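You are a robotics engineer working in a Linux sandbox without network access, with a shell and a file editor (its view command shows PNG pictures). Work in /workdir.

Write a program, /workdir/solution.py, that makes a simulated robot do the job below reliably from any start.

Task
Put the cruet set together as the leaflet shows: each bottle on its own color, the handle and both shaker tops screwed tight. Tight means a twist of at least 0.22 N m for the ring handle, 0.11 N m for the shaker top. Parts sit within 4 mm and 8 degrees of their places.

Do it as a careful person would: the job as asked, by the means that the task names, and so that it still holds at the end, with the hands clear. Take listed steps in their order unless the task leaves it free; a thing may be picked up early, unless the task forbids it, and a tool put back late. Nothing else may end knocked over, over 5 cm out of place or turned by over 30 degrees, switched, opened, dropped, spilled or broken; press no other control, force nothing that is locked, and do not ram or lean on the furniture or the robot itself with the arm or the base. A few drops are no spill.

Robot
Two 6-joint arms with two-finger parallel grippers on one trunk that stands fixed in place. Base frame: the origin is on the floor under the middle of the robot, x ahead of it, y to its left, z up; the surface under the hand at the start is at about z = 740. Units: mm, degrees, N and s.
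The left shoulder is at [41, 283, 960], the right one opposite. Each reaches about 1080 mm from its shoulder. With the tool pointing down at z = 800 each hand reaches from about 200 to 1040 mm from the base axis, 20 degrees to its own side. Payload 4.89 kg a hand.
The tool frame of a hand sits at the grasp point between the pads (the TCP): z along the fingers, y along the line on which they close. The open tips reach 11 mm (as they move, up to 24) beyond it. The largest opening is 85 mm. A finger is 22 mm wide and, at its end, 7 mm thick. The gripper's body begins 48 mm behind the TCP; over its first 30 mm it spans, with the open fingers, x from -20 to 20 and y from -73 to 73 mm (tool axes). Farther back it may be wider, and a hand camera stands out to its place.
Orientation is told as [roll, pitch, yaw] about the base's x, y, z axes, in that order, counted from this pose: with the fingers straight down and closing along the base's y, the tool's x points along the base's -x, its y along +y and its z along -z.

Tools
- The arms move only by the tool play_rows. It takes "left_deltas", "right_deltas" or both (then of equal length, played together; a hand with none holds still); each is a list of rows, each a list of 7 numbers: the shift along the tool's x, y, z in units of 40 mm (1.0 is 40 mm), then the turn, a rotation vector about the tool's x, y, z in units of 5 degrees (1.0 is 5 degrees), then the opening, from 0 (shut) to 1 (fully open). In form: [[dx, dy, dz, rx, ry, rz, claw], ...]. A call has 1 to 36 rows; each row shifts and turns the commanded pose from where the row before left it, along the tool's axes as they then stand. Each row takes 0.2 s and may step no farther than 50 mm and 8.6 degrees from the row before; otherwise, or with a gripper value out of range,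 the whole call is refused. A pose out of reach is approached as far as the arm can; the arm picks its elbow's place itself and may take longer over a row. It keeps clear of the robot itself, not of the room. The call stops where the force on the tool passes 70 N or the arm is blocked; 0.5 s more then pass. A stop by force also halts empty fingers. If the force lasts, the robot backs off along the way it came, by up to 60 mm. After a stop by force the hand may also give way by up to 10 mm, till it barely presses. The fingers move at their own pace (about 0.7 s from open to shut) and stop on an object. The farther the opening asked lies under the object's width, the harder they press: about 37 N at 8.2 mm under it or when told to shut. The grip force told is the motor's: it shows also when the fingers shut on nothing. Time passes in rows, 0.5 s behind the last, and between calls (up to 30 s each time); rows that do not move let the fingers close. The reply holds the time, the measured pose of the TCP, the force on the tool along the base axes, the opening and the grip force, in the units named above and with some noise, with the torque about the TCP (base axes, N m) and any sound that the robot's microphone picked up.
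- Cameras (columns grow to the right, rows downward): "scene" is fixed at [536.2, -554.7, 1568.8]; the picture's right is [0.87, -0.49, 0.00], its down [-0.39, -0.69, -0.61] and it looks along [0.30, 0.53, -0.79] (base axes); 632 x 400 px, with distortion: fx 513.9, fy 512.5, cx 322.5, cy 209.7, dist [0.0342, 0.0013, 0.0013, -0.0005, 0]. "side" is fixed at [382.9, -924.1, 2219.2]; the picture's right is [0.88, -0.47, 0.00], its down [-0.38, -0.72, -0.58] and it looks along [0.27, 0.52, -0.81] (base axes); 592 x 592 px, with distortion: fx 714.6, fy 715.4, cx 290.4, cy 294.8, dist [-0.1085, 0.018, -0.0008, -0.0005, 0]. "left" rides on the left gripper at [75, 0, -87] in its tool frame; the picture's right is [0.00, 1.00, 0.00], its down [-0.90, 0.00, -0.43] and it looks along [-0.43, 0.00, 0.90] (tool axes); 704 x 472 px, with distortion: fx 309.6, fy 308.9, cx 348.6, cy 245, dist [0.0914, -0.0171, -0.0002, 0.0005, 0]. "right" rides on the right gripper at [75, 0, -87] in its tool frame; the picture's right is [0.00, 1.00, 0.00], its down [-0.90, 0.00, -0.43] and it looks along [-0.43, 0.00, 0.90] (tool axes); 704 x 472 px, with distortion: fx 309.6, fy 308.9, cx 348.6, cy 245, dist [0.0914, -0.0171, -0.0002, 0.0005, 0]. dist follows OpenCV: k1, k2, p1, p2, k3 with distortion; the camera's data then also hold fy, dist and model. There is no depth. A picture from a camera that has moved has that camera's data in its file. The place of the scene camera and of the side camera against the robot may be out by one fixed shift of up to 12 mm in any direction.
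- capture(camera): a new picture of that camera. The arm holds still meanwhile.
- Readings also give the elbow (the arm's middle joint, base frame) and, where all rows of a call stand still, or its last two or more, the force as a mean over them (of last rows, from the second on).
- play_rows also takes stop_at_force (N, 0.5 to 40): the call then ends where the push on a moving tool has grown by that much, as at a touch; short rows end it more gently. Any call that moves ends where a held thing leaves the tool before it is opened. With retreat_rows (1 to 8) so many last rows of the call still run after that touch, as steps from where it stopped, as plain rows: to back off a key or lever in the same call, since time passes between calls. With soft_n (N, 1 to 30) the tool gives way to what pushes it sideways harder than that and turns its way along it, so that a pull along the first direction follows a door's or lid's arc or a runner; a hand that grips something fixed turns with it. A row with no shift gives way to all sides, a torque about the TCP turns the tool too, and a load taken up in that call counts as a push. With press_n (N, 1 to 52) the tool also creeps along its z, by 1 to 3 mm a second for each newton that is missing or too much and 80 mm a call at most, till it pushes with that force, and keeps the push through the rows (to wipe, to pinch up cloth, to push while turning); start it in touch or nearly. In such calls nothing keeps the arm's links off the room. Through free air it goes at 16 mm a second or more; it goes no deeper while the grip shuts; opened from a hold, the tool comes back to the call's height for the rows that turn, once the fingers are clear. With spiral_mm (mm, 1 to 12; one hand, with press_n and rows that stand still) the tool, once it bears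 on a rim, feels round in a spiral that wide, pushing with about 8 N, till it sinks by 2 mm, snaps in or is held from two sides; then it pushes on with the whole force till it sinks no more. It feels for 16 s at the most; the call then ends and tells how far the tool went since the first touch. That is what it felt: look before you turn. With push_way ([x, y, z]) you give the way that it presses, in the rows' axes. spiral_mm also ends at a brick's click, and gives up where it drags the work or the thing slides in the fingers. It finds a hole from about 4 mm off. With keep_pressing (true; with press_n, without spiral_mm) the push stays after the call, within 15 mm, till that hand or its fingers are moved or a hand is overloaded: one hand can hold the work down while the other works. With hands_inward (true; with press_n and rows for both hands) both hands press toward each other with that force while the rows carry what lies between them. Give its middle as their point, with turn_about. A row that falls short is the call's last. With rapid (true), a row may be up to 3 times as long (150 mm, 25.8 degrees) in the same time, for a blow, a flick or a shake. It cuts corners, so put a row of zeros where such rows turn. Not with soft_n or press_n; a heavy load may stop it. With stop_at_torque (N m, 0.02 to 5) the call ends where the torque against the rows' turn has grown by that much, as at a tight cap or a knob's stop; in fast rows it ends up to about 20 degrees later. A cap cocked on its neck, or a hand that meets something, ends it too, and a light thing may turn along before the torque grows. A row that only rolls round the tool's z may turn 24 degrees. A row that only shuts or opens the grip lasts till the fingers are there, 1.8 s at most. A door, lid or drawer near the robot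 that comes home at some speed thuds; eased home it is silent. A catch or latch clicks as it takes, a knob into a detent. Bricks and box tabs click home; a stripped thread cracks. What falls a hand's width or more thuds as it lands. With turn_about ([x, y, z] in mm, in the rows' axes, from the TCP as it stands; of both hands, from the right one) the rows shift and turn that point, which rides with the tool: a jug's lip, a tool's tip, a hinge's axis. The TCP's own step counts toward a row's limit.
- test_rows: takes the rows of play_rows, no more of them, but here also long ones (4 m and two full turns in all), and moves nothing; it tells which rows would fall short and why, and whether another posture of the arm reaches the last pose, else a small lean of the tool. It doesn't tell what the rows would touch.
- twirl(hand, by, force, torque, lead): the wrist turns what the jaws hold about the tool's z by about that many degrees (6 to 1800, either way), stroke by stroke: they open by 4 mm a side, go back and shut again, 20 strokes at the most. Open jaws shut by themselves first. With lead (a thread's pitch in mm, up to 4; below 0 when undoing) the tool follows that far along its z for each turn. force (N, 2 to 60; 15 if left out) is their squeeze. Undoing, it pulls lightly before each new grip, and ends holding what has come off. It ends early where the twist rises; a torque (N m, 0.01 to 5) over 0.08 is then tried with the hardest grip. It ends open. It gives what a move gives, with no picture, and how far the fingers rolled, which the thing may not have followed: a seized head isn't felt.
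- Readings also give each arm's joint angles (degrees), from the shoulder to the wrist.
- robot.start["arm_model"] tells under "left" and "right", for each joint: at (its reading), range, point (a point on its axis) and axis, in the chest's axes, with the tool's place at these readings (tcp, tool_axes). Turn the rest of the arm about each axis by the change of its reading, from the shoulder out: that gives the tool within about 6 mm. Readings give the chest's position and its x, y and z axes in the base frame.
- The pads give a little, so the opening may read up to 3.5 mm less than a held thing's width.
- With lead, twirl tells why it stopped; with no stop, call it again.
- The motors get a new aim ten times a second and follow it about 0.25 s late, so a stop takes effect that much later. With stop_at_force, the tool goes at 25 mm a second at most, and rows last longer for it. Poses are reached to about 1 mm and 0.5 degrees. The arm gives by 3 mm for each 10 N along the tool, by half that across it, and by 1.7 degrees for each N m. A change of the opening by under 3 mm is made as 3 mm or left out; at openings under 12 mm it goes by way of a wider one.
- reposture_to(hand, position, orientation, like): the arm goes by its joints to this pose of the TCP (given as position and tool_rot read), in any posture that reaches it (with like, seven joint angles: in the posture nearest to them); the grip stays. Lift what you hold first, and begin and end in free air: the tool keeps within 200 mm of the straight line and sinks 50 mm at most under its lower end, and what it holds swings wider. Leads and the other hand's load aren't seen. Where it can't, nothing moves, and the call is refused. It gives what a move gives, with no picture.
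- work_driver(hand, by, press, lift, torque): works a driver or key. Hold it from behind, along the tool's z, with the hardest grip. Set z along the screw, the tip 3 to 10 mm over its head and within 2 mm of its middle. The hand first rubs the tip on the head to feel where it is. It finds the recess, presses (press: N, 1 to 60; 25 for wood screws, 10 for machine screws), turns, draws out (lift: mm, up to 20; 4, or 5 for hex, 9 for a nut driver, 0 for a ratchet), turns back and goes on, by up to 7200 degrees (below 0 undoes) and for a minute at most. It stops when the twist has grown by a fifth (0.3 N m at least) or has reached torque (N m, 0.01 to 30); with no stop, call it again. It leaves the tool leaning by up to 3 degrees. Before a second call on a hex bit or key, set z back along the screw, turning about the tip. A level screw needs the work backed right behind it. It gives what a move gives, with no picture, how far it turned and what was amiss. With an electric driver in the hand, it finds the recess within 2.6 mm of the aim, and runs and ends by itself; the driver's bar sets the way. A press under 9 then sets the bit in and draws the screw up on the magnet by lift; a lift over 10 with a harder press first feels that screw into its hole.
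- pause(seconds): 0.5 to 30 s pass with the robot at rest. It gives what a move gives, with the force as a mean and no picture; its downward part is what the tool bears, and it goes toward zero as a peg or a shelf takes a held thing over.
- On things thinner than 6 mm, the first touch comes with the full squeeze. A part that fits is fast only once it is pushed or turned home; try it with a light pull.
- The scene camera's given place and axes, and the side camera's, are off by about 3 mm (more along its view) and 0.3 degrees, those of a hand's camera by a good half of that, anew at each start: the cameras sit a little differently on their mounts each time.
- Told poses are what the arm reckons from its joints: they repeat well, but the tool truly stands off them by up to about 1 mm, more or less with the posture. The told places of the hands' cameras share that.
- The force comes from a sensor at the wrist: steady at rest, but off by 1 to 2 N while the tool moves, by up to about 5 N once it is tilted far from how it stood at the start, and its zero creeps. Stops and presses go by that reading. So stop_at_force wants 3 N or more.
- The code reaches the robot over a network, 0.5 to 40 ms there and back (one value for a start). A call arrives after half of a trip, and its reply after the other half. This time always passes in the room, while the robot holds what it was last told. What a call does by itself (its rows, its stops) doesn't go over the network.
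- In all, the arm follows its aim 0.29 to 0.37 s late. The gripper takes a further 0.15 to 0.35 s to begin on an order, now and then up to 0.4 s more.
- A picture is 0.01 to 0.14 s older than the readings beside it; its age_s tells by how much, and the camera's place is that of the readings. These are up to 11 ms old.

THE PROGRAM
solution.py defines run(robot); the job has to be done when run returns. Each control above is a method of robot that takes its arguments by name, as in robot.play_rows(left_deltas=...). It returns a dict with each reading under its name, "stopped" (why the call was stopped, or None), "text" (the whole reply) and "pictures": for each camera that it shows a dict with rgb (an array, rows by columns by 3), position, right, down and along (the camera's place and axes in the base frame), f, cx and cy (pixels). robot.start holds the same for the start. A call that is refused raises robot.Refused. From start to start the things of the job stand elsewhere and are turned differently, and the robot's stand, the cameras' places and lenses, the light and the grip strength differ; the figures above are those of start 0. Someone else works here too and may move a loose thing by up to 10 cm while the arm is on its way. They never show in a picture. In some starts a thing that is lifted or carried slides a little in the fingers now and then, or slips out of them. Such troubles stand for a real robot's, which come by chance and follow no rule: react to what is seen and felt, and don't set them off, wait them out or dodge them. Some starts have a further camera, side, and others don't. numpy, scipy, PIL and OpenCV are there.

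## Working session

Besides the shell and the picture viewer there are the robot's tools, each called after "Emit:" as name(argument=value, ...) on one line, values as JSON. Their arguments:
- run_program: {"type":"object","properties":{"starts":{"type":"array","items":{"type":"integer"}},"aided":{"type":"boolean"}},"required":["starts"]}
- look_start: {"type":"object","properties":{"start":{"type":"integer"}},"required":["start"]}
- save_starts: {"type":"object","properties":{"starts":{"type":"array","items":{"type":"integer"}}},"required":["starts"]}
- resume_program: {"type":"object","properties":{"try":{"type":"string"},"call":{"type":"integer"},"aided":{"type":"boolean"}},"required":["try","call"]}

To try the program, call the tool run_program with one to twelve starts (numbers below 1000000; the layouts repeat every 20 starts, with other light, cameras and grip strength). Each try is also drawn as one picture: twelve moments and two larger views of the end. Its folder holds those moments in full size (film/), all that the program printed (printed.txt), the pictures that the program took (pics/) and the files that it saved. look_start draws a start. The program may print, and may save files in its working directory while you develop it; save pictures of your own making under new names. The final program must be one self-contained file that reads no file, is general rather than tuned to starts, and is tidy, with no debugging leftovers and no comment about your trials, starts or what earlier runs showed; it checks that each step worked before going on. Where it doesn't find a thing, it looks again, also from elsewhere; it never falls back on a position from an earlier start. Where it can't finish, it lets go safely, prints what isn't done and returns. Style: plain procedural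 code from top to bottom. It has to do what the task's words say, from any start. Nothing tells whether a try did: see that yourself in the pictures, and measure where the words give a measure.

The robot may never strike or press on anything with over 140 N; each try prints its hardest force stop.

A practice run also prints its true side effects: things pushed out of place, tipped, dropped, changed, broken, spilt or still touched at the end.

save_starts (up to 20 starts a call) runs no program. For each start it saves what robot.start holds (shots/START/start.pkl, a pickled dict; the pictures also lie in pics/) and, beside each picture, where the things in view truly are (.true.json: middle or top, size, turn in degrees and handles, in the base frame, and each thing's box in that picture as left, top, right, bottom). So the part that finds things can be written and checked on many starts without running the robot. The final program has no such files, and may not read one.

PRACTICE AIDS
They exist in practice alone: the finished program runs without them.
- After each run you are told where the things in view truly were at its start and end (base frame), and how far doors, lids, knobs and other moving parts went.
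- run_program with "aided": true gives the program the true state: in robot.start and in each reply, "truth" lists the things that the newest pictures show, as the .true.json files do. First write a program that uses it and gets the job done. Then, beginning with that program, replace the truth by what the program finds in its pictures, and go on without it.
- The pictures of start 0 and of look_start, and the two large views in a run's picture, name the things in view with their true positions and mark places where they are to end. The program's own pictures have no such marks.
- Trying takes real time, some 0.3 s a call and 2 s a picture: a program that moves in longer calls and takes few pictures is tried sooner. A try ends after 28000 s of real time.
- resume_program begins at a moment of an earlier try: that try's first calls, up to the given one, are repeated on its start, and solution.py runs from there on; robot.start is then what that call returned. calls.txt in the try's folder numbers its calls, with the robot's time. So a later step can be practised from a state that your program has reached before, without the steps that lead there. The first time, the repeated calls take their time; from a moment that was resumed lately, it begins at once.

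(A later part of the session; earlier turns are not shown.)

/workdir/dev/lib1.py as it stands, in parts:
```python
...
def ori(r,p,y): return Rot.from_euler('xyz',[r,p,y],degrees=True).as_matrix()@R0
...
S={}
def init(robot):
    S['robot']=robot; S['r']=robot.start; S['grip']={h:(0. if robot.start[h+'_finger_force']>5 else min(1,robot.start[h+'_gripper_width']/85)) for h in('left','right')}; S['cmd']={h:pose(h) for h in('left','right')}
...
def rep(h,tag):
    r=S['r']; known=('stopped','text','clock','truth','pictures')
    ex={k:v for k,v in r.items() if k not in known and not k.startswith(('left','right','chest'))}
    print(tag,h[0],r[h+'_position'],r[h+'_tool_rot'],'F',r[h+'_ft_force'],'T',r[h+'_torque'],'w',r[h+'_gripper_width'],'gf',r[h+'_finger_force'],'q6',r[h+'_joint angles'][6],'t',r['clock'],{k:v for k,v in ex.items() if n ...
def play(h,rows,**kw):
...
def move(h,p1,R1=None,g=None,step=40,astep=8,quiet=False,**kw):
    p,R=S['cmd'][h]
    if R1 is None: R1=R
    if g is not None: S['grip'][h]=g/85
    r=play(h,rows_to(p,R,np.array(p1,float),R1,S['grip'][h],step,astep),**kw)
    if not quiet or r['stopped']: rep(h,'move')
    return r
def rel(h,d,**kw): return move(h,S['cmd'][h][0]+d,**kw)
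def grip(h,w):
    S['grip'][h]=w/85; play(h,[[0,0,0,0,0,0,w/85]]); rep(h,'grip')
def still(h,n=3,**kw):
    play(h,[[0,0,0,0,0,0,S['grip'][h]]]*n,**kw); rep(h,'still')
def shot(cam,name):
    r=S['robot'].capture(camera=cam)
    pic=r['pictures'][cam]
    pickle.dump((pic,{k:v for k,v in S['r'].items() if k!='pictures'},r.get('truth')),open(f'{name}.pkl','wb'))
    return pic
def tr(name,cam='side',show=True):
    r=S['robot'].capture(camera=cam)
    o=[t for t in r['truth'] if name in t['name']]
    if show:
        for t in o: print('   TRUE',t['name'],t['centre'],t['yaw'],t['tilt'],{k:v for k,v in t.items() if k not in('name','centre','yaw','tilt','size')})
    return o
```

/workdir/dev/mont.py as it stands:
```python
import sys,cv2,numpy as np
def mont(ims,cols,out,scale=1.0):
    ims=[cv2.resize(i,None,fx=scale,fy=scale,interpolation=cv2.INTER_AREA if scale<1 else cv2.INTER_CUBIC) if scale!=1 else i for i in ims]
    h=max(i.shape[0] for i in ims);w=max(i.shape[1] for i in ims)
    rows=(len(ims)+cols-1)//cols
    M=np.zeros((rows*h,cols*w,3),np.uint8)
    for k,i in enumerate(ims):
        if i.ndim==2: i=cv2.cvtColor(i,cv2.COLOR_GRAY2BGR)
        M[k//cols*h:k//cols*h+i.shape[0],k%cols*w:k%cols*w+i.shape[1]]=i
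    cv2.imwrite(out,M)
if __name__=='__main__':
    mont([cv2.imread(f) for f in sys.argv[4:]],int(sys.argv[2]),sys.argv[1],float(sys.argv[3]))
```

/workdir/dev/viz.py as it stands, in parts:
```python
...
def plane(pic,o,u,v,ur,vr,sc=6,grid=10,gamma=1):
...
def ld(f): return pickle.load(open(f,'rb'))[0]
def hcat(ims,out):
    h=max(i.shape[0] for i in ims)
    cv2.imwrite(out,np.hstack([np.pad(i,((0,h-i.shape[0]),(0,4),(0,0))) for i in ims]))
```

```bash
cd /workdir; cut -c1-250 runs/007*/printed.txt | grep -v ^grip | head -40; tail -3 runs/007*/calls.txt
```

```text
   TRUE ring handle [600.0, 20.0, 857.0] 0.0 0 {'foot_top_z': [815.0, 899.0]}
move r [601.8, 19.0, 943.3] [0.1, 0.1, 0.3] F [0.3, -0.5, -0.4] T [0.06, 0.04, 0.0] w 30.4 gf 0.0 q6 27.6 t 103.6  
move r [600.3, 20.4, 949.3] [0.1, 0.1, 0.3] F [0.2, -0.7, -0.3] T [0.1, 0.03, -0.02] w 60.4 gf 0.0 q6 27.8 t 105.1  
   TRUE ring handle [600.0, 20.0, 857.0] 0.0 0 {'foot_top_z': [815.0, 899.0]}
move r [600.4, 20.4, 949.2] [0.1, 0.1, 89.9] F [0.2, -0.2, 0.3] T [0.04, 0.04, 0.01] w 60.4 gf 0.1 q6 -61.8 t 108.2  
move r [600.3, 20.4, 949.4] [0.0, 0.1, -179.9] F [-0.2, 0.1, 0.2] T [0.0, -0.03, 0.01] w 60.4 gf 0.1 q6 -152.0 t 111.2  
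move r [600.3, 20.0, 888.8] [0.0, 0.0, -179.9] F [0.2, 0.0, 0.3] T [0.0, 0.02, 0.01] w 20.4 gf 0.0 q6 -152.0 t 112.3  
roll r [600.7, 19.2, 888.4] [-0.1, -0.2, 0.3] F [1.5, -2.3, 3.9] T [0.0, 0.05, 0.05] w 7.7 gf 36.0 q6 27.8 t 116.0  
   TRUE ring handle [600.0, 20.0, 856.0] -180.0 0 {'foot_top_z': [814.0, 898.0]}
   TRUE cruet stand base [600.0, 20.0, 782.0] 180.0 0 {'foot_top_z': [740.0, 824.0]}
roll r [599.7, 19.6, 886.3] [0.2, 0.0, -179.8] F [0.1, 0.0, 0.1] T [-0.01, 0.02, 0.01] w 60.4 gf 0.0 q6 -152.1 t 120.6  
roll r [601.1, 19.2, 885.9] [0.0, -0.3, -0.2] F [2.3, -2.1, 2.2] T [0.01, -0.01, 0.03] w 8.0 gf 37.0 q6 28.2 t 125.9  
   TRUE ring handle [600.0, 20.0, 856.0] 0.0 0 {'foot_top_z': [814.0, 898.0]}
   TRUE cruet stand base [600.0, 20.0, 782.0] 180.0 0 {'foot_top_z': [740.0, 824.0]}
roll r [600.2, 19.8, 884.7] [0.1, -0.1, -179.9] F [0.2, -0.4, 0.7] T [0.05, 0.02, 0.01] w 60.0 gf 0.1 q6 -152.0 t 129.8  
roll r [600.7, 19.2, 884.0] [0.0, -0.3, 0.1] F [2.0, -2.9, 4.5] T [-0.1, -0.11, 0.04] w 8.0 gf 36.9 q6 28.0 t 135.0  
   TRUE ring handle [600.0, 20.0, 855.0] -180.0 0 {'foot_top_z': [813.0, 897.0]}
   TRUE cruet stand base [600.0, 20.0, 782.0] 180.0 0 {'foot_top_z': [740.0, 824.0]}
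roll r [600.1, 19.6, 881.8] [0.2, -0.1, 179.9] F [0.1, 0.0, 0.4] T [0.0, 0.01, 0.01] w 60.4 gf 0.1 q6 -151.8 t 139.4  
roll r [600.7, 19.2, 882.0] [-0.1, -0.3, 0.2] F [3.4, -2.2, 2.4] T [-0.02, 0.06, 0.04] w 8.0 gf 36.6 q6 27.9 t 144.7  
   TRUE ring handle [600.0, 20.0, 855.0] 0.0 0 {'foot_top_z': [813.0, 897.0]}
   TRUE cruet stand base [600.0, 20.0, 782.0] 180.0 0 {'foot_top_z': [740.0, 824.0]}
roll r [599.8, 19.8, 880.5] [0.1, -0.2, -180.0] F [0.1, 0.0, 0.3] T [0.01, 0.02, 0.0] w 60.4 gf 0.1 q6 -151.9 t 149.1  
roll r [600.9, 19.3, 881.5] [-0.1, -0.2, -0.3] F [2.6, -1.7, 4.1] T [0.01, 0.13, 0.05] w 8.0 gf 36.9 q6 28.3 t 154.2  
   TRUE ring handle [600.0, 20.0, 854.0] 180.0 0 {'foot_top_z': [812.0, 896.0]}
   TRUE cruet stand base [600.0, 20.0, 782.0] 180.0 0 {'foot_top_z': [740.0, 824.0]}
roll r [599.9, 19.8, 879.7] [0.1, -0.1, 179.9] F [0.0, 0.0, 0.4] T [0.0, -0.01, -0.01] w 60.9 gf 0.0 q6 -151.8 t 158.8  
roll r [600.5, 19.2, 880.7] [-0.2, -0.2, 0.2] F [-0.2, -4.4, 4.4] T [-0.01, 0.06, 0.05] w 8.0 gf 36.1 q6 27.9 t 163.9  
   TRUE ring handle [600.0, 20.0, 854.0] 0.0 0 {'foot_top_z': [812.0, 896.0]}
   TRUE cruet stand base [600.0, 20.0, 782.0] 180.0 0 {'foot_top_z': [740.0, 824.0]}
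roll r [600.2, 20.5, 879.0] [0.0, -0.1, -179.9] F [0.3, 0.0, 0.2] T [0.0, 0.04, 0.01] w 60.4 gf 0.2 q6 -151.9 t 168.3  
roll r [600.0, 19.1, 880.4] [0.0, -0.1, 0.2] F [-3.1, -3.6, 4.6] T [0.03, 0.01, 0.04] w 8.0 gf 37.1 q6 27.8 t 173.4  
   TRUE ring handle [600.0, 20.0, 853.0] -180.0 0 {'foot_top_z': [811.0, 895.0]}
   TRUE cruet stand base [600.0, 20.0, 782.0] 180.0 0 {'foot_top_z': [740.0, 824.0]}
roll r [600.0, 20.4, 878.3] [0.2, -0.1, -179.8] F [0.0, -0.4, 0.0] T [0.06, -0.01, 0.01] w 60.4 gf 0.0 q6 -152.0 t 177.8  
roll r [599.9, 19.1, 879.9] [0.1, -0.1, 0.2] F [-2.5, -3.5, 2.8] T [0.02, -0.02, 0.14] w 8.0 gf 36.9 q6 27.8 t 182.7  
   TRUE ring handle [600.0, 20.0, 853.0] 0.0 0 {'foot_top_z': [811.0, 895.0]}
   TRUE cruet stand base [600.0, 20.0, 782.0] 180.0 0 {'foot_top_z': [740.0, 824.0]}
roll r [600.5, 19.9, 878.5] [0.0, 0.1, -179.8] F [0.0, -0.2, 0.3] T [0.03, 0.0, 0.01] w 60.4 gf 0.1 q6 -152.1 t 187.1  
still r [600.5, 20.0, 878.5] [-0.1, 0.1, -179.8] F [0.0, -0.1, 0.3] T [0.01, 0.01, 0.01] w 20.4 gf 0.1 q6 -152.1 t 190.0  
155 200.0 s play_rows
156 200.0 s capture
157 200.0 s capture
```

```bash
cd /workdir; grep "182.7" runs/007*/calls.txt; cat > dev/explore7.py <<'E'
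def roll(h,ang,step=20,**kw):
    n=int(np.ceil(abs(ang)/step))
    play(h,[[0,0,0,0,0,ang/n/5,S['grip'][h]]]*n,**kw); rep(h,'roll')
def run(robot):
    init(robot); H='right'
    for k in range(9):
        roll(H,5,step=5)
        if S['r']['right_torque'][2]>.42: break
    still(H)
    tr('ring'); tr('base'); tr('frame')
    grip(H,30); rel(H,[0,0,80],quiet=True); shot(H,'done3')
    tr('ring'); b=tr('base')[0]
    # salt to white pocket
    R=ori(0,0,149-180)
    move(H,[689,-225,960],R,g=56,quiet=True)
    move(H,[689,-225,740+48+22.7],R,step=20,quiet=True); grip(H,0)
    rel(H,[0,0,90],step=20,quiet=True); still(H); shot(H,'salt_held')
    move(H,[689,-225,990],R,quiet=True)
    move(H,[600,20,990],ori(0,0,0),quiet=True); shot(H,'over')
E
cat dev/lib1.py dev/explore7.py > solution.py
```

```text
141 182.7 s play_rows
142 182.7 s capture
```

Emit:
resume_program(try="007_start0", call=141, aided=true)

```text
start 0: the program ran to its end; ended at 202 s after 21 calls; force stops 0; side effects: cr salt is still touched; picture: runs/008_start0/film.png
truly, at the start (base frame, mm): cruet stand base middle [868.0, 26.0, 782.0], turned 155.0 degrees; bottle frame middle [779.0, 239.0, 750.0], turned -106.0 degrees; oil cruet middle [801.0, -121.0, 790.0], turned -145.0 degrees; cruet stopper middle [863.0, 486.0, 760.0], turned 53.0 degrees; vinegar cruet middle [927.0, -230.0, 790.0], turned 51.0 degrees; cruet stopper middle [693.0, 439.0, 760.0], turned 51.0 degrees; salt shaker middle [689.0, -225.0, 779.0], turned 149.0 degrees; pepper shaker middle [803.0, -344.0, 779.0], turned 147.0 degrees; ring handle middle [1026.0, -2.0, 749.0], turned 107.0 degrees; shaker top middle [874.0, -124.0, 751.0], turned 136.0 degrees; shaker top middle [733.0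, 38.0, 751.0], turned 60.0 degrees
truly, at the end (base frame, mm): cruet stand base middle [600.0, 20.0, 782.0], turned 180.0 degrees; bottle frame middle [600.0, 20.0, 800.0], turned -91.0 degrees; oil cruet middle [801.0, -121.0, 790.0], turned -145.0 degrees; cruet stopper middle [863.0, 486.0, 760.0], turned 53.0 degrees; vinegar cruet middle [927.0, -230.0, 790.0], turned 51.0 degrees; cruet stopper middle [693.0, 439.0, 760.0], turned 51.0 degrees; salt shaker middle [601.0, 22.0, 958.0], turned 180.0 degrees; pepper shaker middle [803.0, -344.0, 779.0], turned 147.0 degrees; ring handle middle [600.0, 20.0, 853.0], turned -13.0 degrees; shaker top middle [874.0, -124.0, 751.0], turned 136.0 degrees; shaker top middle [733.0, 38.0, 751.0], turned 60.0 degrees; stopper holder middle [870.0, 400.0, 751.0], turned -90.0 degrees
roll r [599.8, 19.4, 879.7] [0.0, 0.0, -4.7] F [-2.2, -3.9, 2.9] T [0.04, 0.03, 0.25] w 8.0 gf 36.9 q6 32.8 t 183.6  
roll r [599.8, 19.5, 879.7] [-0.1, 0.0, -9.5] F [-2.3, -3.4, 2.7] T [0.01, -0.01, 0.39] w 8.0 gf 36.6 q6 37.6 t 184.4  
roll r [599.9, 19.5, 879.7] [-0.1, 0.0, -14.0] F [-2.2, -3.8, 2.9] T [0.06, -0.02, 0.53] w 8.0 gf 37.2 q6 42.1 t 185.3  
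still r [599.9, 19.5, 879.7] [-0.1, 0.0, -14.3] F [-2.8, -4.1, 2.8] T [0.08, -0.13, 0.44] w 8.0 gf 37.0 q6 42.4 t 186.5  
   TRUE ring handle [600.0, 20.0, 853.0] -13.0 0 {'foot_top_z': [811.0, 895.0]}
   TRUE cruet stand base [600.0, 20.0, 782.0] 180.0 0 {'foot_top_z': [740.0, 824.0]}
   TRUE bottle frame [600.0, 20.0, 800.0] -91.0 0 {'foot_top_z': [790.0, 811.0]}
grip r [599.8, 19.4, 879.7] [-0.1, 0.0, -14.1] F [-0.4, -0.2, 0.1] T [0.03, -0.05, 0.0] w 30.4 gf 0.0 q6 42.2 t 188.3  
   TRUE ring handle [600.0, 20.0, 853.0] -13.0 0 {'foot_top_z': [811.0, 895.0]}
   TRUE cruet stand base [600.0, 20.0, 782.0] 180.0 0 {'foot_top_z': [740.0, 824.0]}
grip r [687.8, -224.9, 809.5] [-0.3, 0.1, -31.3] F [-0.1, -0.8, 0.4] T [0.06, 0.01, 0.0] w 36.0 gf 36.3 q6 36.8 t 195.7  
still r [687.8, -224.8, 899.5] [-0.2, 0.1, -31.3] F [-0.7, -0.1, -1.0] T [0.01, -0.1, -0.01] w 36.0 gf 36.9 q6 36.9 t 198.6
```

```bash
cd /workdir; cut -c1-250 runs/008*/printed.txt | head -8; tail -3 runs/008*/calls.txt; cd dev; python - <<'E'
from viz import *
import glob
D=glob.glob('../runs/008*')[0]+'/'
mont([ld(D+n+'.pkl')['rgb'][...,::-1] for n in ['done3','salt_held']],3,'m1.png',.9)
D='../runs/004_start0/'
ims=[plane(ld(D+'base1.pkl'),[601,20,754],[1,0,0],[0,1,0],(-76,76),(-76,76),sc=6,grid=10),
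plane(ld('../runs/002_start0/b1.pkl'),[779,239,743],[np.cos(np.radians(-16)),np.sin(np.radians(-16)),0],[np.cos(np.radians(74)),np.sin(np.radians(74)),0],(-76,76),(-76,76),sc=6,grid=10)]
hcat(ims,'m2.png')
print(ld(D+'base1.pkl')['position'])
E
```

```text
roll r [599.8, 19.4, 879.7] [0.0, 0.0, -4.7] F [-2.2, -3.9, 2.9] T [0.04, 0.03, 0.25] w 8.0 gf 36.9 q6 32.8 t 183.6  
roll r [599.8, 19.5, 879.7] [-0.1, 0.0, -9.5] F [-2.3, -3.4, 2.7] T [0.01, -0.01, 0.39] w 8.0 gf 36.6 q6 37.6 t 184.4  
roll r [599.9, 19.5, 879.7] [-0.1, 0.0, -14.0] F [-2.2, -3.8, 2.9] T [0.06, -0.02, 0.53] w 8.0 gf 37.2 q6 42.1 t 185.3  
still r [599.9, 19.5, 879.7] [-0.1, 0.0, -14.3] F [-2.8, -4.1, 2.8] T [0.08, -0.13, 0.44] w 8.0 gf 37.0 q6 42.4 t 186.5  
   TRUE ring handle [600.0, 20.0, 853.0] -13.0 0 {'foot_top_z': [811.0, 895.0]}
   TRUE cruet stand base [600.0, 20.0, 782.0] 180.0 0 {'foot_top_z': [740.0, 824.0]}
   TRUE bottle frame [600.0, 20.0, 800.0] -91.0 0 {'foot_top_z': [790.0, 811.0]}
grip r [599.8, 19.4, 879.7] [-0.1, 0.0, -14.1] F [-0.4, -0.2, 0.1] T [0.03, -0.05, 0.0] w 30.4 gf 0.0 q6 42.2 t 188.3  
160 199.9 s play_rows
161 202.0 s play_rows
162 202.1 s capture
[607.9  20.2 971.3]
```

View /workdir/dev/m2.png

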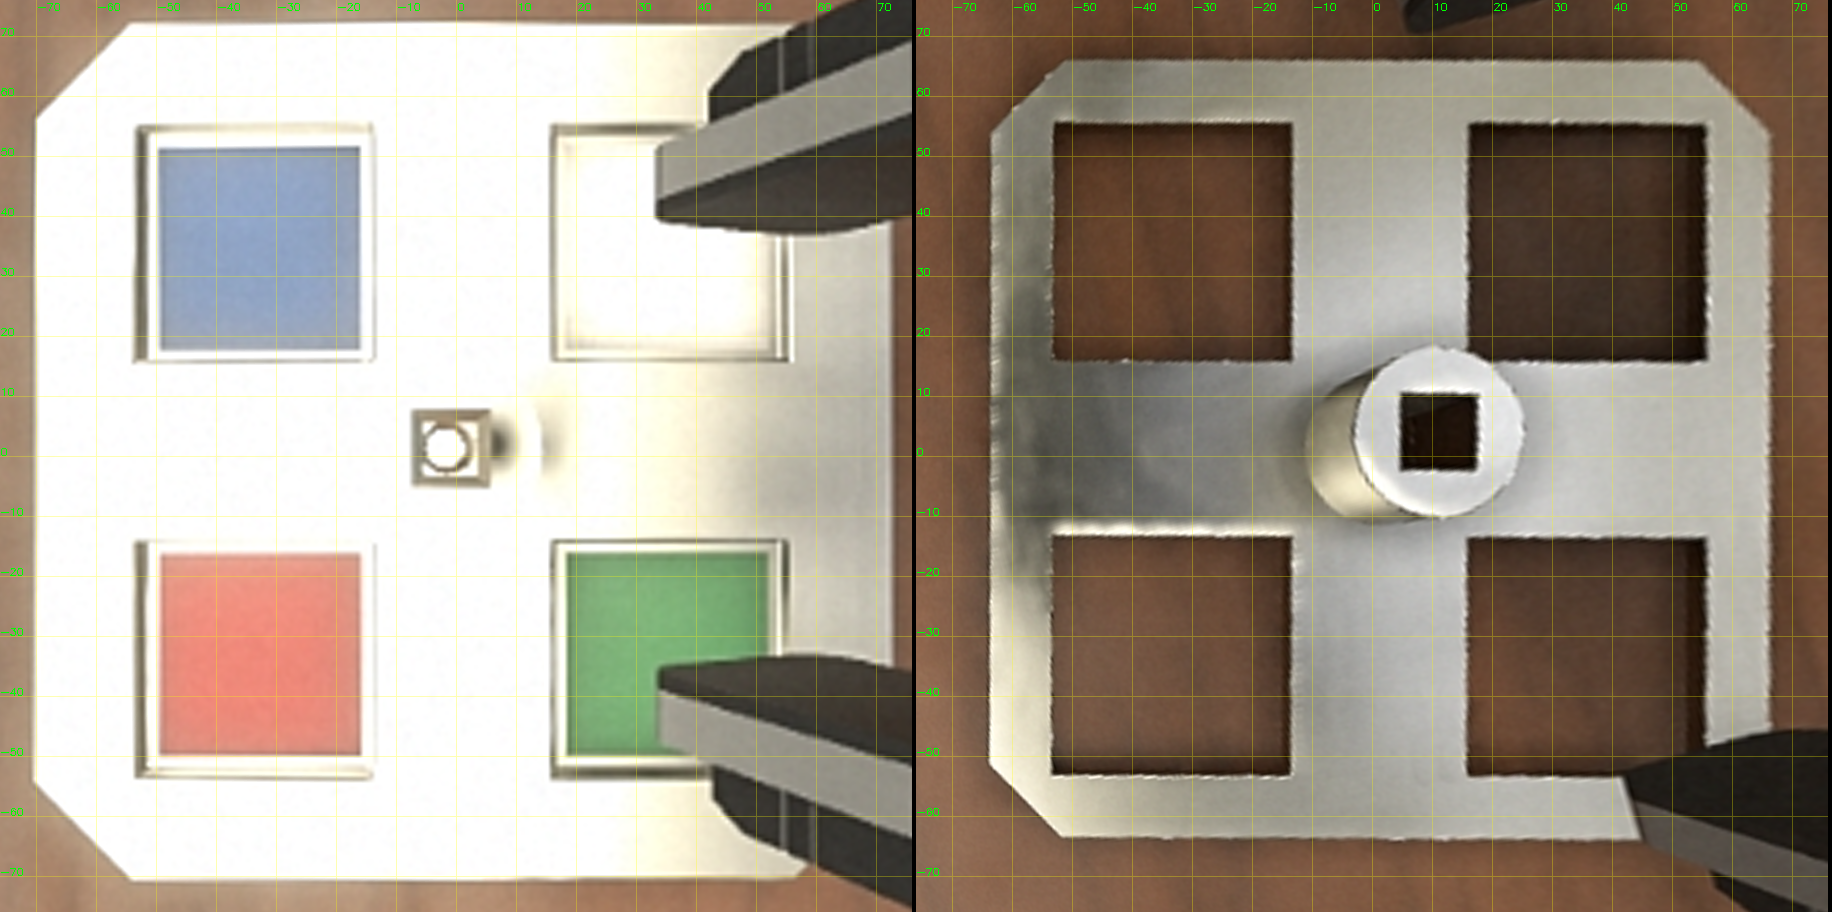

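```bash
cd /workdir; cat > dev/explore8.py <<'E'
def roll(h,ang,step=20,dz=0,**kw):
    n=int(np.ceil(abs(ang)/step))
    play(h,[[0,0,dz/n/40,0,0,ang/n/5,S['grip'][h]]]*n,**kw); rep(h,'roll')
def run(robot):
    init(robot); H='right'
    R=ori(0,0,90)
    move(H,[633,52,990],R,quiet=True)
    move(H,[633.5,52.5,740+53+12+70.7],R); shot(H,'salt_over'); tr('salt')
    move(H,[633.5,52.5,740+70.7],R,step=5,stop_at_force=5); tr('salt'); grip(H,44); tr('salt')
    rel(H,[0,0,150],quiet=True)
    # oil
    R=ori(0,0,35)
    move(H,[801,-121,960],R,g=56,quiet=True)
    move(H,[801,-121,740+58+22.7],R,step=20,quiet=True); grip(H,0)
    rel(H,[0,0,90],step=20,quiet=True); still(H)
    R=ori(0,0,90)
    move(H,[700,-60,960],R,quiet=True)
    move(H,[634,-14,960],R,quiet=True)
    move(H,[634,-14,740+53+12+80.7],R); shot(H,'oil_over'); tr('oil')
    move(H,[634,-14,740+80.7],R,step=5,stop_at_force=5); tr('oil'); grip(H,44); tr('oil')
    rel(H,[0,0,150],quiet=True)
    # top
    R=ori(0,0,30)
    move(H,[874,-124,900],R,g=46,quiet=True)
    move(H,[874,-124,740+5+23],R,step=20,quiet=True); grip(H,0)
    rel(H,[0,0,90],step=20,quiet=True); still(H); shot(H,'top_held')
    rel(H,[0,0,90],step=20,quiet=True)
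    s=tr('salt')[0]['centre']
    R=ori(0,0,45)
    move(H,[s[0],s[1],950],R,quiet=True)
    move(H,[s[0],s[1],740+86+28+8],R); shot(H,'top_over'); tr('top')
    move(H,[s[0],s[1],740+86+28-20],R,step=3,stop_at_force=5); tr('top'); shot(H,'top_on')
    still(H,press_n=8,spiral_mm=3); tr('top')
    roll(H,35,press_n=4,stop_at_torque=.1); tr('top')
    for k in range(12):
        grip(H,37); roll(H,-70); grip(H,0); roll(H,70,dz=.3,stop_at_torque=.1); st=S['r']['stopped']; tr('top')
        if st: break
    still(H); shot(H,'top_tight')
    for k in range(6):
        roll(H,3,step=5)
        if S['r']['right_torque'][2]>.25: break
    tr('top'); tr('salt')
E
cat dev/lib1.py dev/explore8.py > solution.py
```

```text
(no output)
```

Emit:
resume_program(try="008_start0", call=161, aided=true)

```text
start 0: the program ran to its end; ended at 320 s after 103 calls; force stops 0; side effects: cr top is still touched; picture: runs/009_start0/film.png
truly, at the start (base frame, mm): cruet stand base middle [868.0, 26.0, 782.0], turned 155.0 degrees; bottle frame middle [779.0, 239.0, 750.0], turned -106.0 degrees; oil cruet middle [801.0, -121.0, 790.0], turned -145.0 degrees; cruet stopper middle [863.0, 486.0, 760.0], turned 53.0 degrees; vinegar cruet middle [927.0, -230.0, 790.0], turned 51.0 degrees; cruet stopper middle [693.0, 439.0, 760.0], turned 51.0 degrees; salt shaker middle [689.0, -225.0, 779.0], turned 149.0 degrees; pepper shaker middle [803.0, -344.0, 779.0], turned 147.0 degrees; ring handle middle [1026.0, -2.0, 749.0], turned 107.0 degrees; shaker top middle [874.0, -124.0, 751.0], turned 136.0 degrees; shaker top middle [733.0, 38.0, 751.0], turned 60.0 degrees
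truly, at the end (base frame, mm): cruet stand base middle [600.0, 20.0, 782.0], turned 180.0 degrees; bottle frame middle [600.0, 20.0, 800.0], turned -91.0 degrees; oil cruet middle [634.0, -14.0, 802.0], turned -90.0 degrees; cruet stopper middle [863.0, 486.0, 760.0], turned 53.0 degrees; vinegar cruet middle [927.0, -230.0, 790.0], turned 51.0 degrees; cruet stopper middle [693.0, 439.0, 760.0], turned 51.0 degrees; salt shaker middle [635.0, 54.0, 791.0], turned -94.0 degrees; pepper shaker middle [803.0, -344.0, 779.0], turned 147.0 degrees; ring handle middle [600.0, 20.0, 853.0], turned -13.0 degrees; shaker top middle [635.0, 54.0, 830.0], turned 146.0 degrees; shaker top middle [733.0, 38.0, 751.0], turned 60.0 degrees; stopper holder middle [870.0, 400.0, 751.0], turned -90.0 degrees
.0 2 {'foot_top_z': [818.0, 842.0]}
   TRUE shaker top [733.0, 38.0, 751.0] 60.0 0 {'foot_top_z': [740.0, 762.0]}
   TRUE stopper holder [870.0, 400.0, 751.0] -90.0 0 {'foot_top_z': [740.0, 762.0]}
grip r [638.0, 54.3, 844.7] [0.7, 0.7, 10.4] F [0.0, -0.4, 0.0] T [0.07, -0.01, 0.01] w 37.6 gf 0.0 q6 18.4 t 308.8  
roll r [637.8, 54.6, 844.4] [0.7, -0.3, 80.7] F [-0.3, -0.4, -0.3] T [0.07, -0.04, 0.01] w 37.6 gf 0.1 q6 -51.8 t 310.2  
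grip r [637.6, 54.6, 844.5] [0.7, -0.3, 80.7] F [-0.9, 0.0, 0.2] T [0.03, 0.0, 0.0] w 29.2 gf 36.7 q6 -51.8 t 311.7  
roll r [637.3, 54.2, 844.3] [0.4, 0.3, 39.8] F [-1.7, -0.7, 0.0] T [0.11, -0.06, -0.18] w 28.7 gf 36.9 q6 -10.9 t 313.0  stopped in row 4 (right hand): the torque grew by the amount asked; the commanded pose is 
   TRUE cruet stopper [863.0, 486.0, 760.0] 53.0 0 {'foot_top_z': [740.0, 781.0]}
   TRUE cruet stopper [693.0, 439.0, 760.0] 51.0 0 {'foot_top_z': [740.0, 781.0]}
   TRUE shaker top [636.0, 54.0, 830.0] 161.0 2 {'foot_top_z': [818.0, 842.0]}
   TRUE shaker top [733.0, 38.0, 751.0] 60.0 0 {'foot_top_z': [740.0, 762.0]}
   TRUE stopper holder [870.0, 400.0, 751.0] -90.0 0 {'foot_top_z': [740.0, 762.0]}
still r [637.3, 54.1, 844.3] [0.4, 0.4, 40.0] F [-2.4, -0.1, 0.2] T [0.13, -0.09, -0.15] w 28.7 gf 36.9 q6 -11.1 t 314.3  
roll r [637.4, 54.1, 844.3] [0.4, 0.3, 37.4] F [0.2, -0.8, -0.7] T [0.14, 0.02, 0.01] w 28.7 gf 36.8 q6 -8.4 t 315.1  
roll r [637.2, 54.0, 844.3] [0.2, 0.3, 34.5] F [-0.5, -1.2, 0.1] T [0.01, -0.07, 0.15] w 28.7 gf 36.6 q6 -5.5 t 316.0  
roll r [637.0, 54.0, 844.2] [0.0, 0.3, 31.6] F [-0.3, -0.5, 0.0] T [-0.08, -0.08, 0.2] w 28.7 gf 36.6 q6 -2.5 t 316.9  
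roll r [636.9, 53.8, 844.2] [0.0, 0.4, 28.8] F [-1.1, -0.8, -0.1] T [0.01, -0.13, 0.19] w 28.7 gf 37.1 q6 0.3 t 317.8  
roll r [637.0, 54.0, 844.1] [-0.1, 0.8, 25.7] F [-2.6, -2.9, 0.0] T [-0.03, -0.08, 0.21] w 28.7 gf 36.1 q6 3.3 t 318.6  
roll r [636.9, 54.1, 844.1] [-0.1, 0.7, 22.6] F [-1.8, -2.5, 0.6] T [0.02, 0.05, 0.25] w 28.7 gf 36.8 q6 6.5 t 319.5  
   TRUE cruet stopper [863.0, 486.0, 760.0] 53.0 0 {'foot_top_z': [740.0, 781.0]}
   TRUE cruet stopper [693.0, 439.0, 760.0] 51.0 0 {'foot_top_z': [740.0, 781.0]}
   TRUE shaker top [635.0, 54.0, 830.0] 146.0 1 {'foot_top_z': [818.0, 841.0]}
   TRUE shaker top [733.0, 38.0, 751.0] 60.0 0 {'foot_top_z': [740.0, 762.0]}
   TRUE stopper holder [870.0, 400.0, 751.0] -90.0 0 {'foot_top_z': [740.0, 762.0]}
   TRUE salt shaker [635.0, 54.0, 791.0] -94.0 1 {'foot_top_z': [752.0, 831.0]}
```

```bash
cd /workdir; cut -c1-220 runs/009*/printed.txt | grep -v '733.0, 38.0'| head -42; tail -3 runs/009*/calls.txt
```

```text
move r [634.5, 52.6, 875.2] [0.0, 0.0, 89.9] F [-0.1, -0.2, -0.5] T [0.03, -0.01, 0.0] w 36.0 gf 36.4 q6 -60.8 t 206.3  
   TRUE salt shaker [634.0, 55.0, 841.0] -90.0 0 {'foot_top_z': [802.0, 880.0]}
move r [634.7, 52.8, 825.3] [0.0, 0.0, 89.9] F [0.0, -0.2, 0.3] T [0.03, -0.03, 0.0] w 36.0 gf 36.4 q6 -60.8 t 209.4  stopped in row 12 (right hand): the force on the tool changed by as much as was asked; the
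   TRUE salt shaker [634.0, 55.0, 791.0] -90.0 0 {'foot_top_z': [752.0, 830.0]}
grip r [634.7, 52.8, 825.3] [0.0, 0.0, 89.9] F [-0.1, -0.4, 0.4] T [0.05, -0.01, 0.0] w 44.0 gf 0.0 q6 -60.8 t 211.1  
   TRUE salt shaker [634.0, 55.0, 791.0] -90.0 0 {'foot_top_z': [752.0, 830.0]}
grip r [801.2, -120.8, 821.7] [-0.1, -0.2, 35.2] F [0.3, 0.0, 0.4] T [0.01, 0.02, 0.01] w 36.0 gf 36.0 q6 -22.8 t 218.9  
still r [801.1, -120.8, 911.1] [-0.1, -0.2, 35.2] F [0.4, -0.2, -1.0] T [0.04, 0.05, 0.0] w 36.0 gf 36.4 q6 -22.8 t 221.8  
move r [634.0, -14.2, 885.4] [-0.2, -0.1, 89.9] F [0.0, -0.1, -0.1] T [0.02, 0.0, 0.02] w 36.0 gf 36.9 q6 -65.7 t 226.2  
   TRUE oil cruet [634.0, -14.0, 854.0] -90.0 0 {'foot_top_z': [804.0, 904.0]}
move r [634.3, -14.5, 833.4] [-0.2, -0.1, 89.9] F [0.4, -0.2, 1.5] T [0.06, 0.05, 0.0] w 36.0 gf 37.1 q6 -65.7 t 229.3  stopped in row 13 (right hand): the force on the tool changed by as much as was asked; the
   TRUE oil cruet [634.0, -14.0, 802.0] -90.0 0 {'foot_top_z': [752.0, 852.0]}
grip r [634.3, -14.5, 833.4] [-0.2, -0.1, 89.9] F [0.3, -0.7, 0.3] T [0.1, 0.04, 0.01] w 44.0 gf 0.2 q6 -65.7 t 230.6  
   TRUE oil cruet [634.0, -14.0, 802.0] -90.0 0 {'foot_top_z': [752.0, 852.0]}
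grip r [874.3, -122.6, 767.1] [0.0, 0.1, 30.4] F [0.1, -0.4, 0.5] T [0.07, 0.01, 0.02] w 28.7 gf 36.6 q6 -19.3 t 238.4  
still r [873.7, -122.6, 857.6] [0.0, 0.1, 30.4] F [-0.1, -0.2, -0.4] T [0.04, -0.01, 0.01] w 28.7 gf 36.6 q6 -19.2 t 241.3  
   TRUE salt shaker [634.0, 55.0, 791.0] -90.0 0 {'foot_top_z': [752.0, 830.0]}
move r [633.0, 55.3, 861.1] [0.0, -0.1, 45.3] F [0.1, -0.3, 0.1] T [0.03, 0.02, 0.02] w 28.7 gf 37.0 q6 -16.0 t 246.6  
   TRUE cruet stopper [863.0, 486.0, 760.0] 53.0 0 {'foot_top_z': [740.0, 781.0]}
   TRUE cruet stopper [693.0, 439.0, 760.0] 51.0 0 {'foot_top_z': [740.0, 781.0]}
   TRUE shaker top [632.0, 55.0, 845.0] 150.0 0 {'foot_top_z': [834.0, 856.0]}
   TRUE stopper holder [870.0, 400.0, 751.0] -90.0 0 {'foot_top_z': [740.0, 762.0]}
move r [633.2, 55.4, 856.7] [0.0, -0.1, 45.3] F [0.6, -0.6, -0.8] T [0.09, 0.07, 0.0] w 28.7 gf 37.0 q6 -16.0 t 248.0  stopped in row 4 (right hand): the force on the tool changed by as much as was asked; the 
   TRUE cruet stopper [863.0, 486.0, 760.0] 53.0 0 {'foot_top_z': [740.0, 781.0]}
   TRUE cruet stopper [693.0, 439.0, 760.0] 51.0 0 {'foot_top_z': [740.0, 781.0]}
   TRUE shaker top [632.0, 55.0, 841.0] 150.0 0 {'foot_top_z': [830.0, 852.0]}
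   TRUE stopper holder [870.0, 400.0, 751.0] -90.0 0 {'foot_top_z': [740.0, 762.0]}
still r [637.5, 54.1, 849.5] [0.7, 0.2, 45.4] F [-0.5, -1.2, 1.4] T [0.04, 0.03, -0.01] w 28.7 gf 37.1 q6 -16.6 t 256.3 {'the right tool went since the first touch': [3.7, -0.9, 0.3]} stopped in row 3 (right hand): it sa
   TRUE cruet stopper [863.0, 486.0, 760.0] 53.0 0 {'foot_top_z': [740.0, 781.0]}
   TRUE cruet stopper [693.0, 439.0, 760.0] 51.0 0 {'foot_top_z': [740.0, 781.0]}
   TRUE shaker top [636.0, 54.0, 834.0] 150.0 1 {'foot_top_z': [822.0, 845.0]}
   TRUE stopper holder [870.0, 400.0, 751.0] -90.0 0 {'foot_top_z': [740.0, 762.0]}
roll r [637.8, 54.2, 849.3] [0.2, 0.7, 10.2] F [-1.1, -3.0, 2.8] T [-0.12, 0.02, 0.05] w 28.7 gf 37.0 q6 18.7 t 257.6  
   TRUE cruet stopper [863.0, 486.0, 760.0] 53.0 0 {'foot_top_z': [740.0, 781.0]}
   TRUE cruet stopper [693.0, 439.0, 760.0] 51.0 0 {'foot_top_z': [740.0, 781.0]}
   TRUE shaker top [636.0, 55.0, 833.0] 115.0 1 {'foot_top_z': [822.0, 845.0]}
   TRUE stopper holder [870.0, 400.0, 751.0] -90.0 0 {'foot_top_z': [740.0, 762.0]}
grip r [637.6, 54.1, 848.3] [0.6, 0.4, 10.2] F [0.3, -0.6, 0.1] T [0.08, 0.04, 0.01] w 37.6 gf 0.1 q6 18.6 t 258.8  
roll r [637.6, 54.2, 848.4] [0.8, -0.2, 80.5] F [-0.2, -0.2, 0.0] T [0.02, -0.04, 0.01] w 37.6 gf 0.1 q6 -51.6 t 260.3  
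grip r [637.5, 54.3, 848.5] [0.8, -0.2, 80.5] F [-0.7, -0.2, 0.1] T [0.05, 0.04, -0.01] w 28.7 gf 36.3 q6 -51.7 t 261.5  
roll r [637.8, 53.9, 848.0] [0.1, 0.8, 10.2] F [-1.0, -2.8, 2.4] T [-0.24, -0.04, 0.04] w 28.7 gf 36.7 q6 18.7 t 263.0  
   TRUE cruet stopper [863.0, 486.0, 760.0] 53.0 0 {'foot_top_z': [740.0, 781.0]}
262 319.5 s play_rows
263 319.5 s capture
264 319.5 s capture
```

```bash
cd /workdir; cut -c1-220 runs/009*/printed.txt | grep -v '733.0, 38.0\|stopper\|^grip'| sed -n '24,62p' | cut -c1-180; cd dev; python - <<'E'
from viz import *
import glob
D=glob.glob('../runs/009*')[0]+'/'
mont([ld(D+n+'.pkl')['rgb'][...,::-1] for n in ['salt_over','oil_over','top_held','top_over','top_tight']]+[ld(glob.glob('../runs/008*')[0]+'/done3.pkl')['rgb'][...,::-1]],3,'m1.png',.9)
E
```

```text
   TRUE shaker top [637.0, 54.0, 833.0] 44.0 2 {'foot_top_z': [822.0, 845.0]}
roll r [637.9, 54.3, 847.4] [0.8, -0.1, 80.3] F [-0.1, -0.4, -0.4] T [0.07, -0.02, 0.0] w 36.7 gf 0.0 q6 -51.4 t 265.7  
roll r [637.6, 53.6, 847.5] [0.2, 0.5, 10.3] F [0.7, -2.8, 0.1] T [-0.07, -0.09, 0.04] w 28.7 gf 37.2 q6 18.6 t 269.2  
   TRUE shaker top [637.0, 54.0, 833.0] -26.0 2 {'foot_top_z': [821.0, 845.0]}
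roll r [637.8, 53.8, 847.5] [0.6, -0.4, 80.3] F [-0.4, -0.9, 0.3] T [0.13, -0.04, 0.01] w 36.7 gf 0.0 q6 -51.5 t 271.9  
roll r [638.0, 53.8, 847.4] [0.0, 0.8, 10.2] F [-1.2, -3.6, 0.0] T [-0.2, 0.0, 0.04] w 28.7 gf 36.8 q6 18.8 t 274.6  
   TRUE shaker top [638.0, 54.0, 833.0] -96.0 3 {'foot_top_z': [821.0, 844.0]}
roll r [637.9, 54.1, 846.8] [0.7, -0.2, 80.4] F [0.2, -0.3, 0.0] T [0.05, 0.02, 0.0] w 37.6 gf 0.0 q6 -51.5 t 277.3  
roll r [638.0, 53.7, 846.7] [0.1, 0.6, 10.4] F [-1.0, -2.1, 0.4] T [-0.15, -0.13, 0.03] w 28.7 gf 36.7 q6 18.5 t 280.1  
   TRUE shaker top [638.0, 54.0, 832.0] -166.0 3 {'foot_top_z': [820.0, 844.0]}
roll r [637.4, 54.4, 846.0] [0.7, -0.2, 80.6] F [-0.2, -0.6, 0.2] T [0.09, -0.05, 0.0] w 36.7 gf 0.1 q6 -51.7 t 282.9  
roll r [637.8, 53.5, 845.9] [0.2, 0.6, 10.5] F [-0.7, -1.9, 0.4] T [-0.07, -0.05, 0.03] w 28.7 gf 36.7 q6 18.4 t 285.6  
   TRUE shaker top [637.0, 54.0, 832.0] 123.0 2 {'foot_top_z': [820.0, 844.0]}
roll r [638.1, 54.4, 845.6] [0.7, -0.2, 80.5] F [-0.4, -0.2, 0.2] T [0.04, -0.06, 0.0] w 37.6 gf 0.0 q6 -51.7 t 288.4  
roll r [637.8, 53.8, 845.6] [0.1, 0.6, 10.2] F [-1.1, -2.7, 0.3] T [-0.18, 0.02, 0.04] w 28.4 gf 36.8 q6 18.8 t 291.1  
   TRUE shaker top [637.0, 54.0, 831.0] 53.0 2 {'foot_top_z': [820.0, 843.0]}
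roll r [637.8, 54.0, 845.7] [0.6, -0.1, 80.5] F [-0.3, -0.1, -0.2] T [0.01, -0.05, 0.0] w 37.6 gf 0.1 q6 -51.6 t 293.9  
roll r [637.6, 53.6, 845.6] [0.2, 0.6, 10.5] F [-0.4, -2.2, 0.5] T [-0.07, -0.06, 0.02] w 28.7 gf 37.3 q6 18.4 t 296.7  
   TRUE shaker top [637.0, 54.0, 831.0] -17.0 3 {'foot_top_z': [819.0, 843.0]}
roll r [637.4, 54.3, 845.5] [0.8, -0.2, 80.7] F [-0.4, -0.7, 0.5] T [0.11, -0.04, 0.01] w 36.7 gf 0.0 q6 -51.8 t 299.4  
roll r [637.8, 53.9, 845.1] [-0.1, 0.6, 10.6] F [-0.5, -2.5, -0.1] T [-0.12, 0.02, 0.02] w 28.7 gf 36.6 q6 18.4 t 302.1  
   TRUE shaker top [637.0, 54.0, 831.0] -88.0 2 {'foot_top_z': [819.0, 842.0]}
roll r [637.9, 54.0, 845.0] [1.0, -0.2, 80.6] F [-0.5, -0.4, 0.2] T [0.07, -0.07, 0.0] w 37.6 gf 0.1 q6 -51.8 t 304.8  
roll r [637.6, 53.7, 844.6] [0.0, 0.6, 10.4] F [-0.3, -1.6, 0.1] T [-0.06, -0.02, 0.04] w 28.4 gf 36.9 q6 18.6 t 307.5  
   TRUE shaker top [637.0, 54.0, 830.0] -158.0 2 {'foot_top_z': [818.0, 842.0]}
roll r [637.8, 54.6, 844.4] [0.7, -0.3, 80.7] F [-0.3, -0.4, -0.3] T [0.07, -0.04, 0.01] w 37.6 gf 0.1 q6 -51.8 t 310.2  
roll r [637.3, 54.2, 844.3] [0.4, 0.3, 39.8] F [-1.7, -0.7, 0.0] T [0.11, -0.06, -0.18] w 28.7 gf 36.9 q6 -10.9 t 313.0  stopped in row 4 (right hand): the torque grew by the amoun
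   TRUE shaker top [636.0, 54.0, 830.0] 161.0 2 {'foot_top_z': [818.0, 842.0]}
still r [637.3, 54.1, 844.3] [0.4, 0.4, 40.0] F [-2.4, -0.1, 0.2] T [0.13, -0.09, -0.15] w 28.7 gf 36.9 q6 -11.1 t 314.3  
roll r [637.4, 54.1, 844.3] [0.4, 0.3, 37.4] F [0.2, -0.8, -0.7] T [0.14, 0.02, 0.01] w 28.7 gf 36.8 q6 -8.4 t 315.1  
roll r [637.2, 54.0, 844.3] [0.2, 0.3, 34.5] F [-0.5, -1.2, 0.1] T [0.01, -0.07, 0.15] w 28.7 gf 36.6 q6 -5.5 t 316.0  
roll r [637.0, 54.0, 844.2] [0.0, 0.3, 31.6] F [-0.3, -0.5, 0.0] T [-0.08, -0.08, 0.2] w 28.7 gf 36.6 q6 -2.5 t 316.9  
roll r [636.9, 53.8, 844.2] [0.0, 0.4, 28.8] F [-1.1, -0.8, -0.1] T [0.01, -0.13, 0.19] w 28.7 gf 37.1 q6 0.3 t 317.8  
roll r [637.0, 54.0, 844.1] [-0.1, 0.8, 25.7] F [-2.6, -2.9, 0.0] T [-0.03, -0.08, 0.21] w 28.7 gf 36.1 q6 3.3 t 318.6  
roll r [636.9, 54.1, 844.1] [-0.1, 0.7, 22.6] F [-1.8, -2.5, 0.6] T [0.02, 0.05, 0.25] w 28.7 gf 36.8 q6 6.5 t 319.5  
   TRUE shaker top [635.0, 54.0, 830.0] 146.0 1 {'foot_top_z': [818.0, 841.0]}
   TRUE salt shaker [635.0, 54.0, 791.0] -94.0 1 {'foot_top_z': [752.0, 831.0]}
```

View /workdir/dev/m1.png

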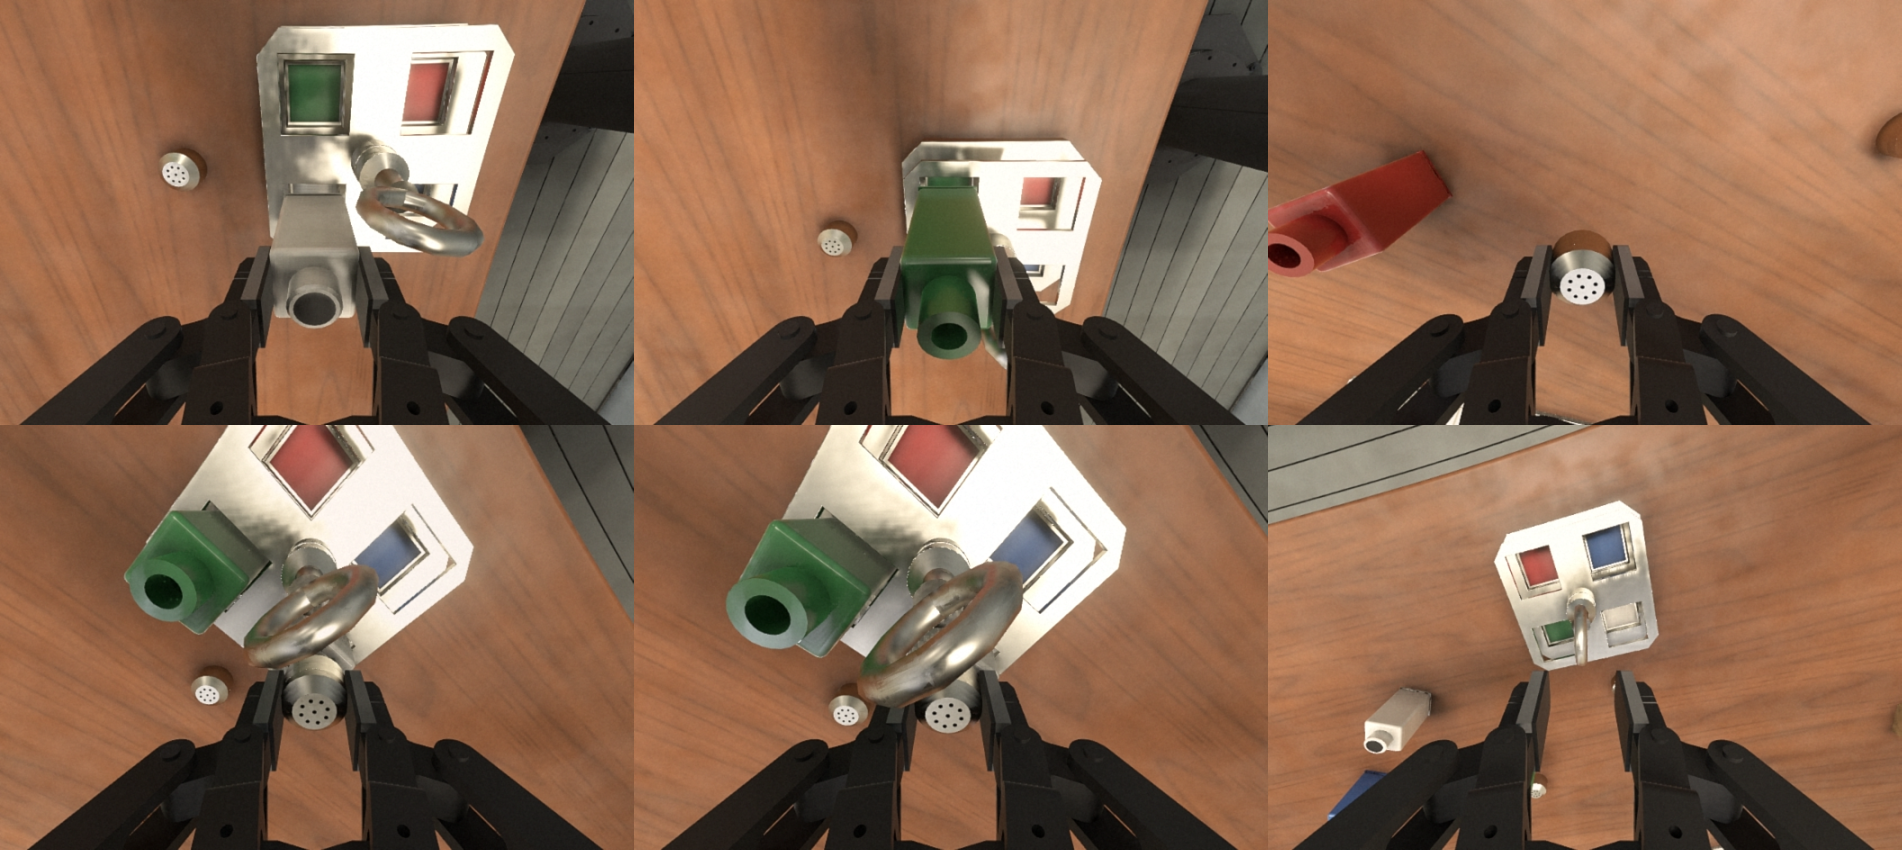

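```bash
cd /workdir; sed -i "s/if name in t\['name'\]\]/if name in t['name'] and (near is None or np.hypot(t['centre'][0]-near[0],t['centre'][1]-near[1])<near[2])]/; s/def tr(name,cam='side',show=True)/def tr(name,cam='side',show=True,near=None)/" dev/lib1.py; cat > dev/explore9.py <<'E'
def roll(h,ang,step=20,dz=0,**kw):
    n=int(np.ceil(abs(ang)/step))
    play(h,[[0,0,dz/n/40,0,0,ang/n/5,S['grip'][h]]]*n,**kw); rep(h,'roll')
def run(robot):
    init(robot); H='right'
    grip(H,37); tr('',near=(634,54,20))
    rel(H,[0,0,120],quiet=True)
    move(H,[500,-400,1000],ori(0,0,0),quiet=True)
    H='left'
    R=ori(0,0,0)
    move(H,[693,439,900],R,g=40,quiet=True)
    move(H,[693,439,740+23+23.4],R,step=20,quiet=True); grip(H,0)
    rel(H,[0,0,90],step=20,quiet=True); still(H); shot(H,'st_held')
    rel(H,[0,0,90],step=20,quiet=True)
    R=ori(0,0,135)
    s=tr('oil')[0]['centre']
    move(H,[s[0],s[1],970],R,quiet=True)
    move(H,[s[0],s[1],740+112+46.4+6],R); shot(H,'st_over'); tr('stopper',near=(634,-14,20))
    move(H,[s[0],s[1],740+112+46.4-16],R,step=3,stop_at_force=4); tr('stopper',near=(634,-14,20))
    for k in range(12):
        rel(H,[0,0,-1.5]); tr('stopper',near=(634,-14,20))
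        if S['r']['left_ft_force'][2]>45: break
    grip(H,35); tr('',near=(634,-14,20)); rel(H,[0,0,120]); shot(H,'st_done')
    move(H,[500,400,1000],ori(0,0,0),quiet=True)
    H='right'
    s=tr('salt')[0]['centre']
    R=ori(0,0,75)
    move(H,[s[0],s[1],970],R,quiet=True)
    move(H,[s[0],s[1],846],R); grip(H,0)
    for k in range(14):
        roll(H,4,step=5)
    tr('',near=(600,20,80))
E
cat dev/lib1.py dev/explore9.py > solution.py
```

```text
(no output)
```

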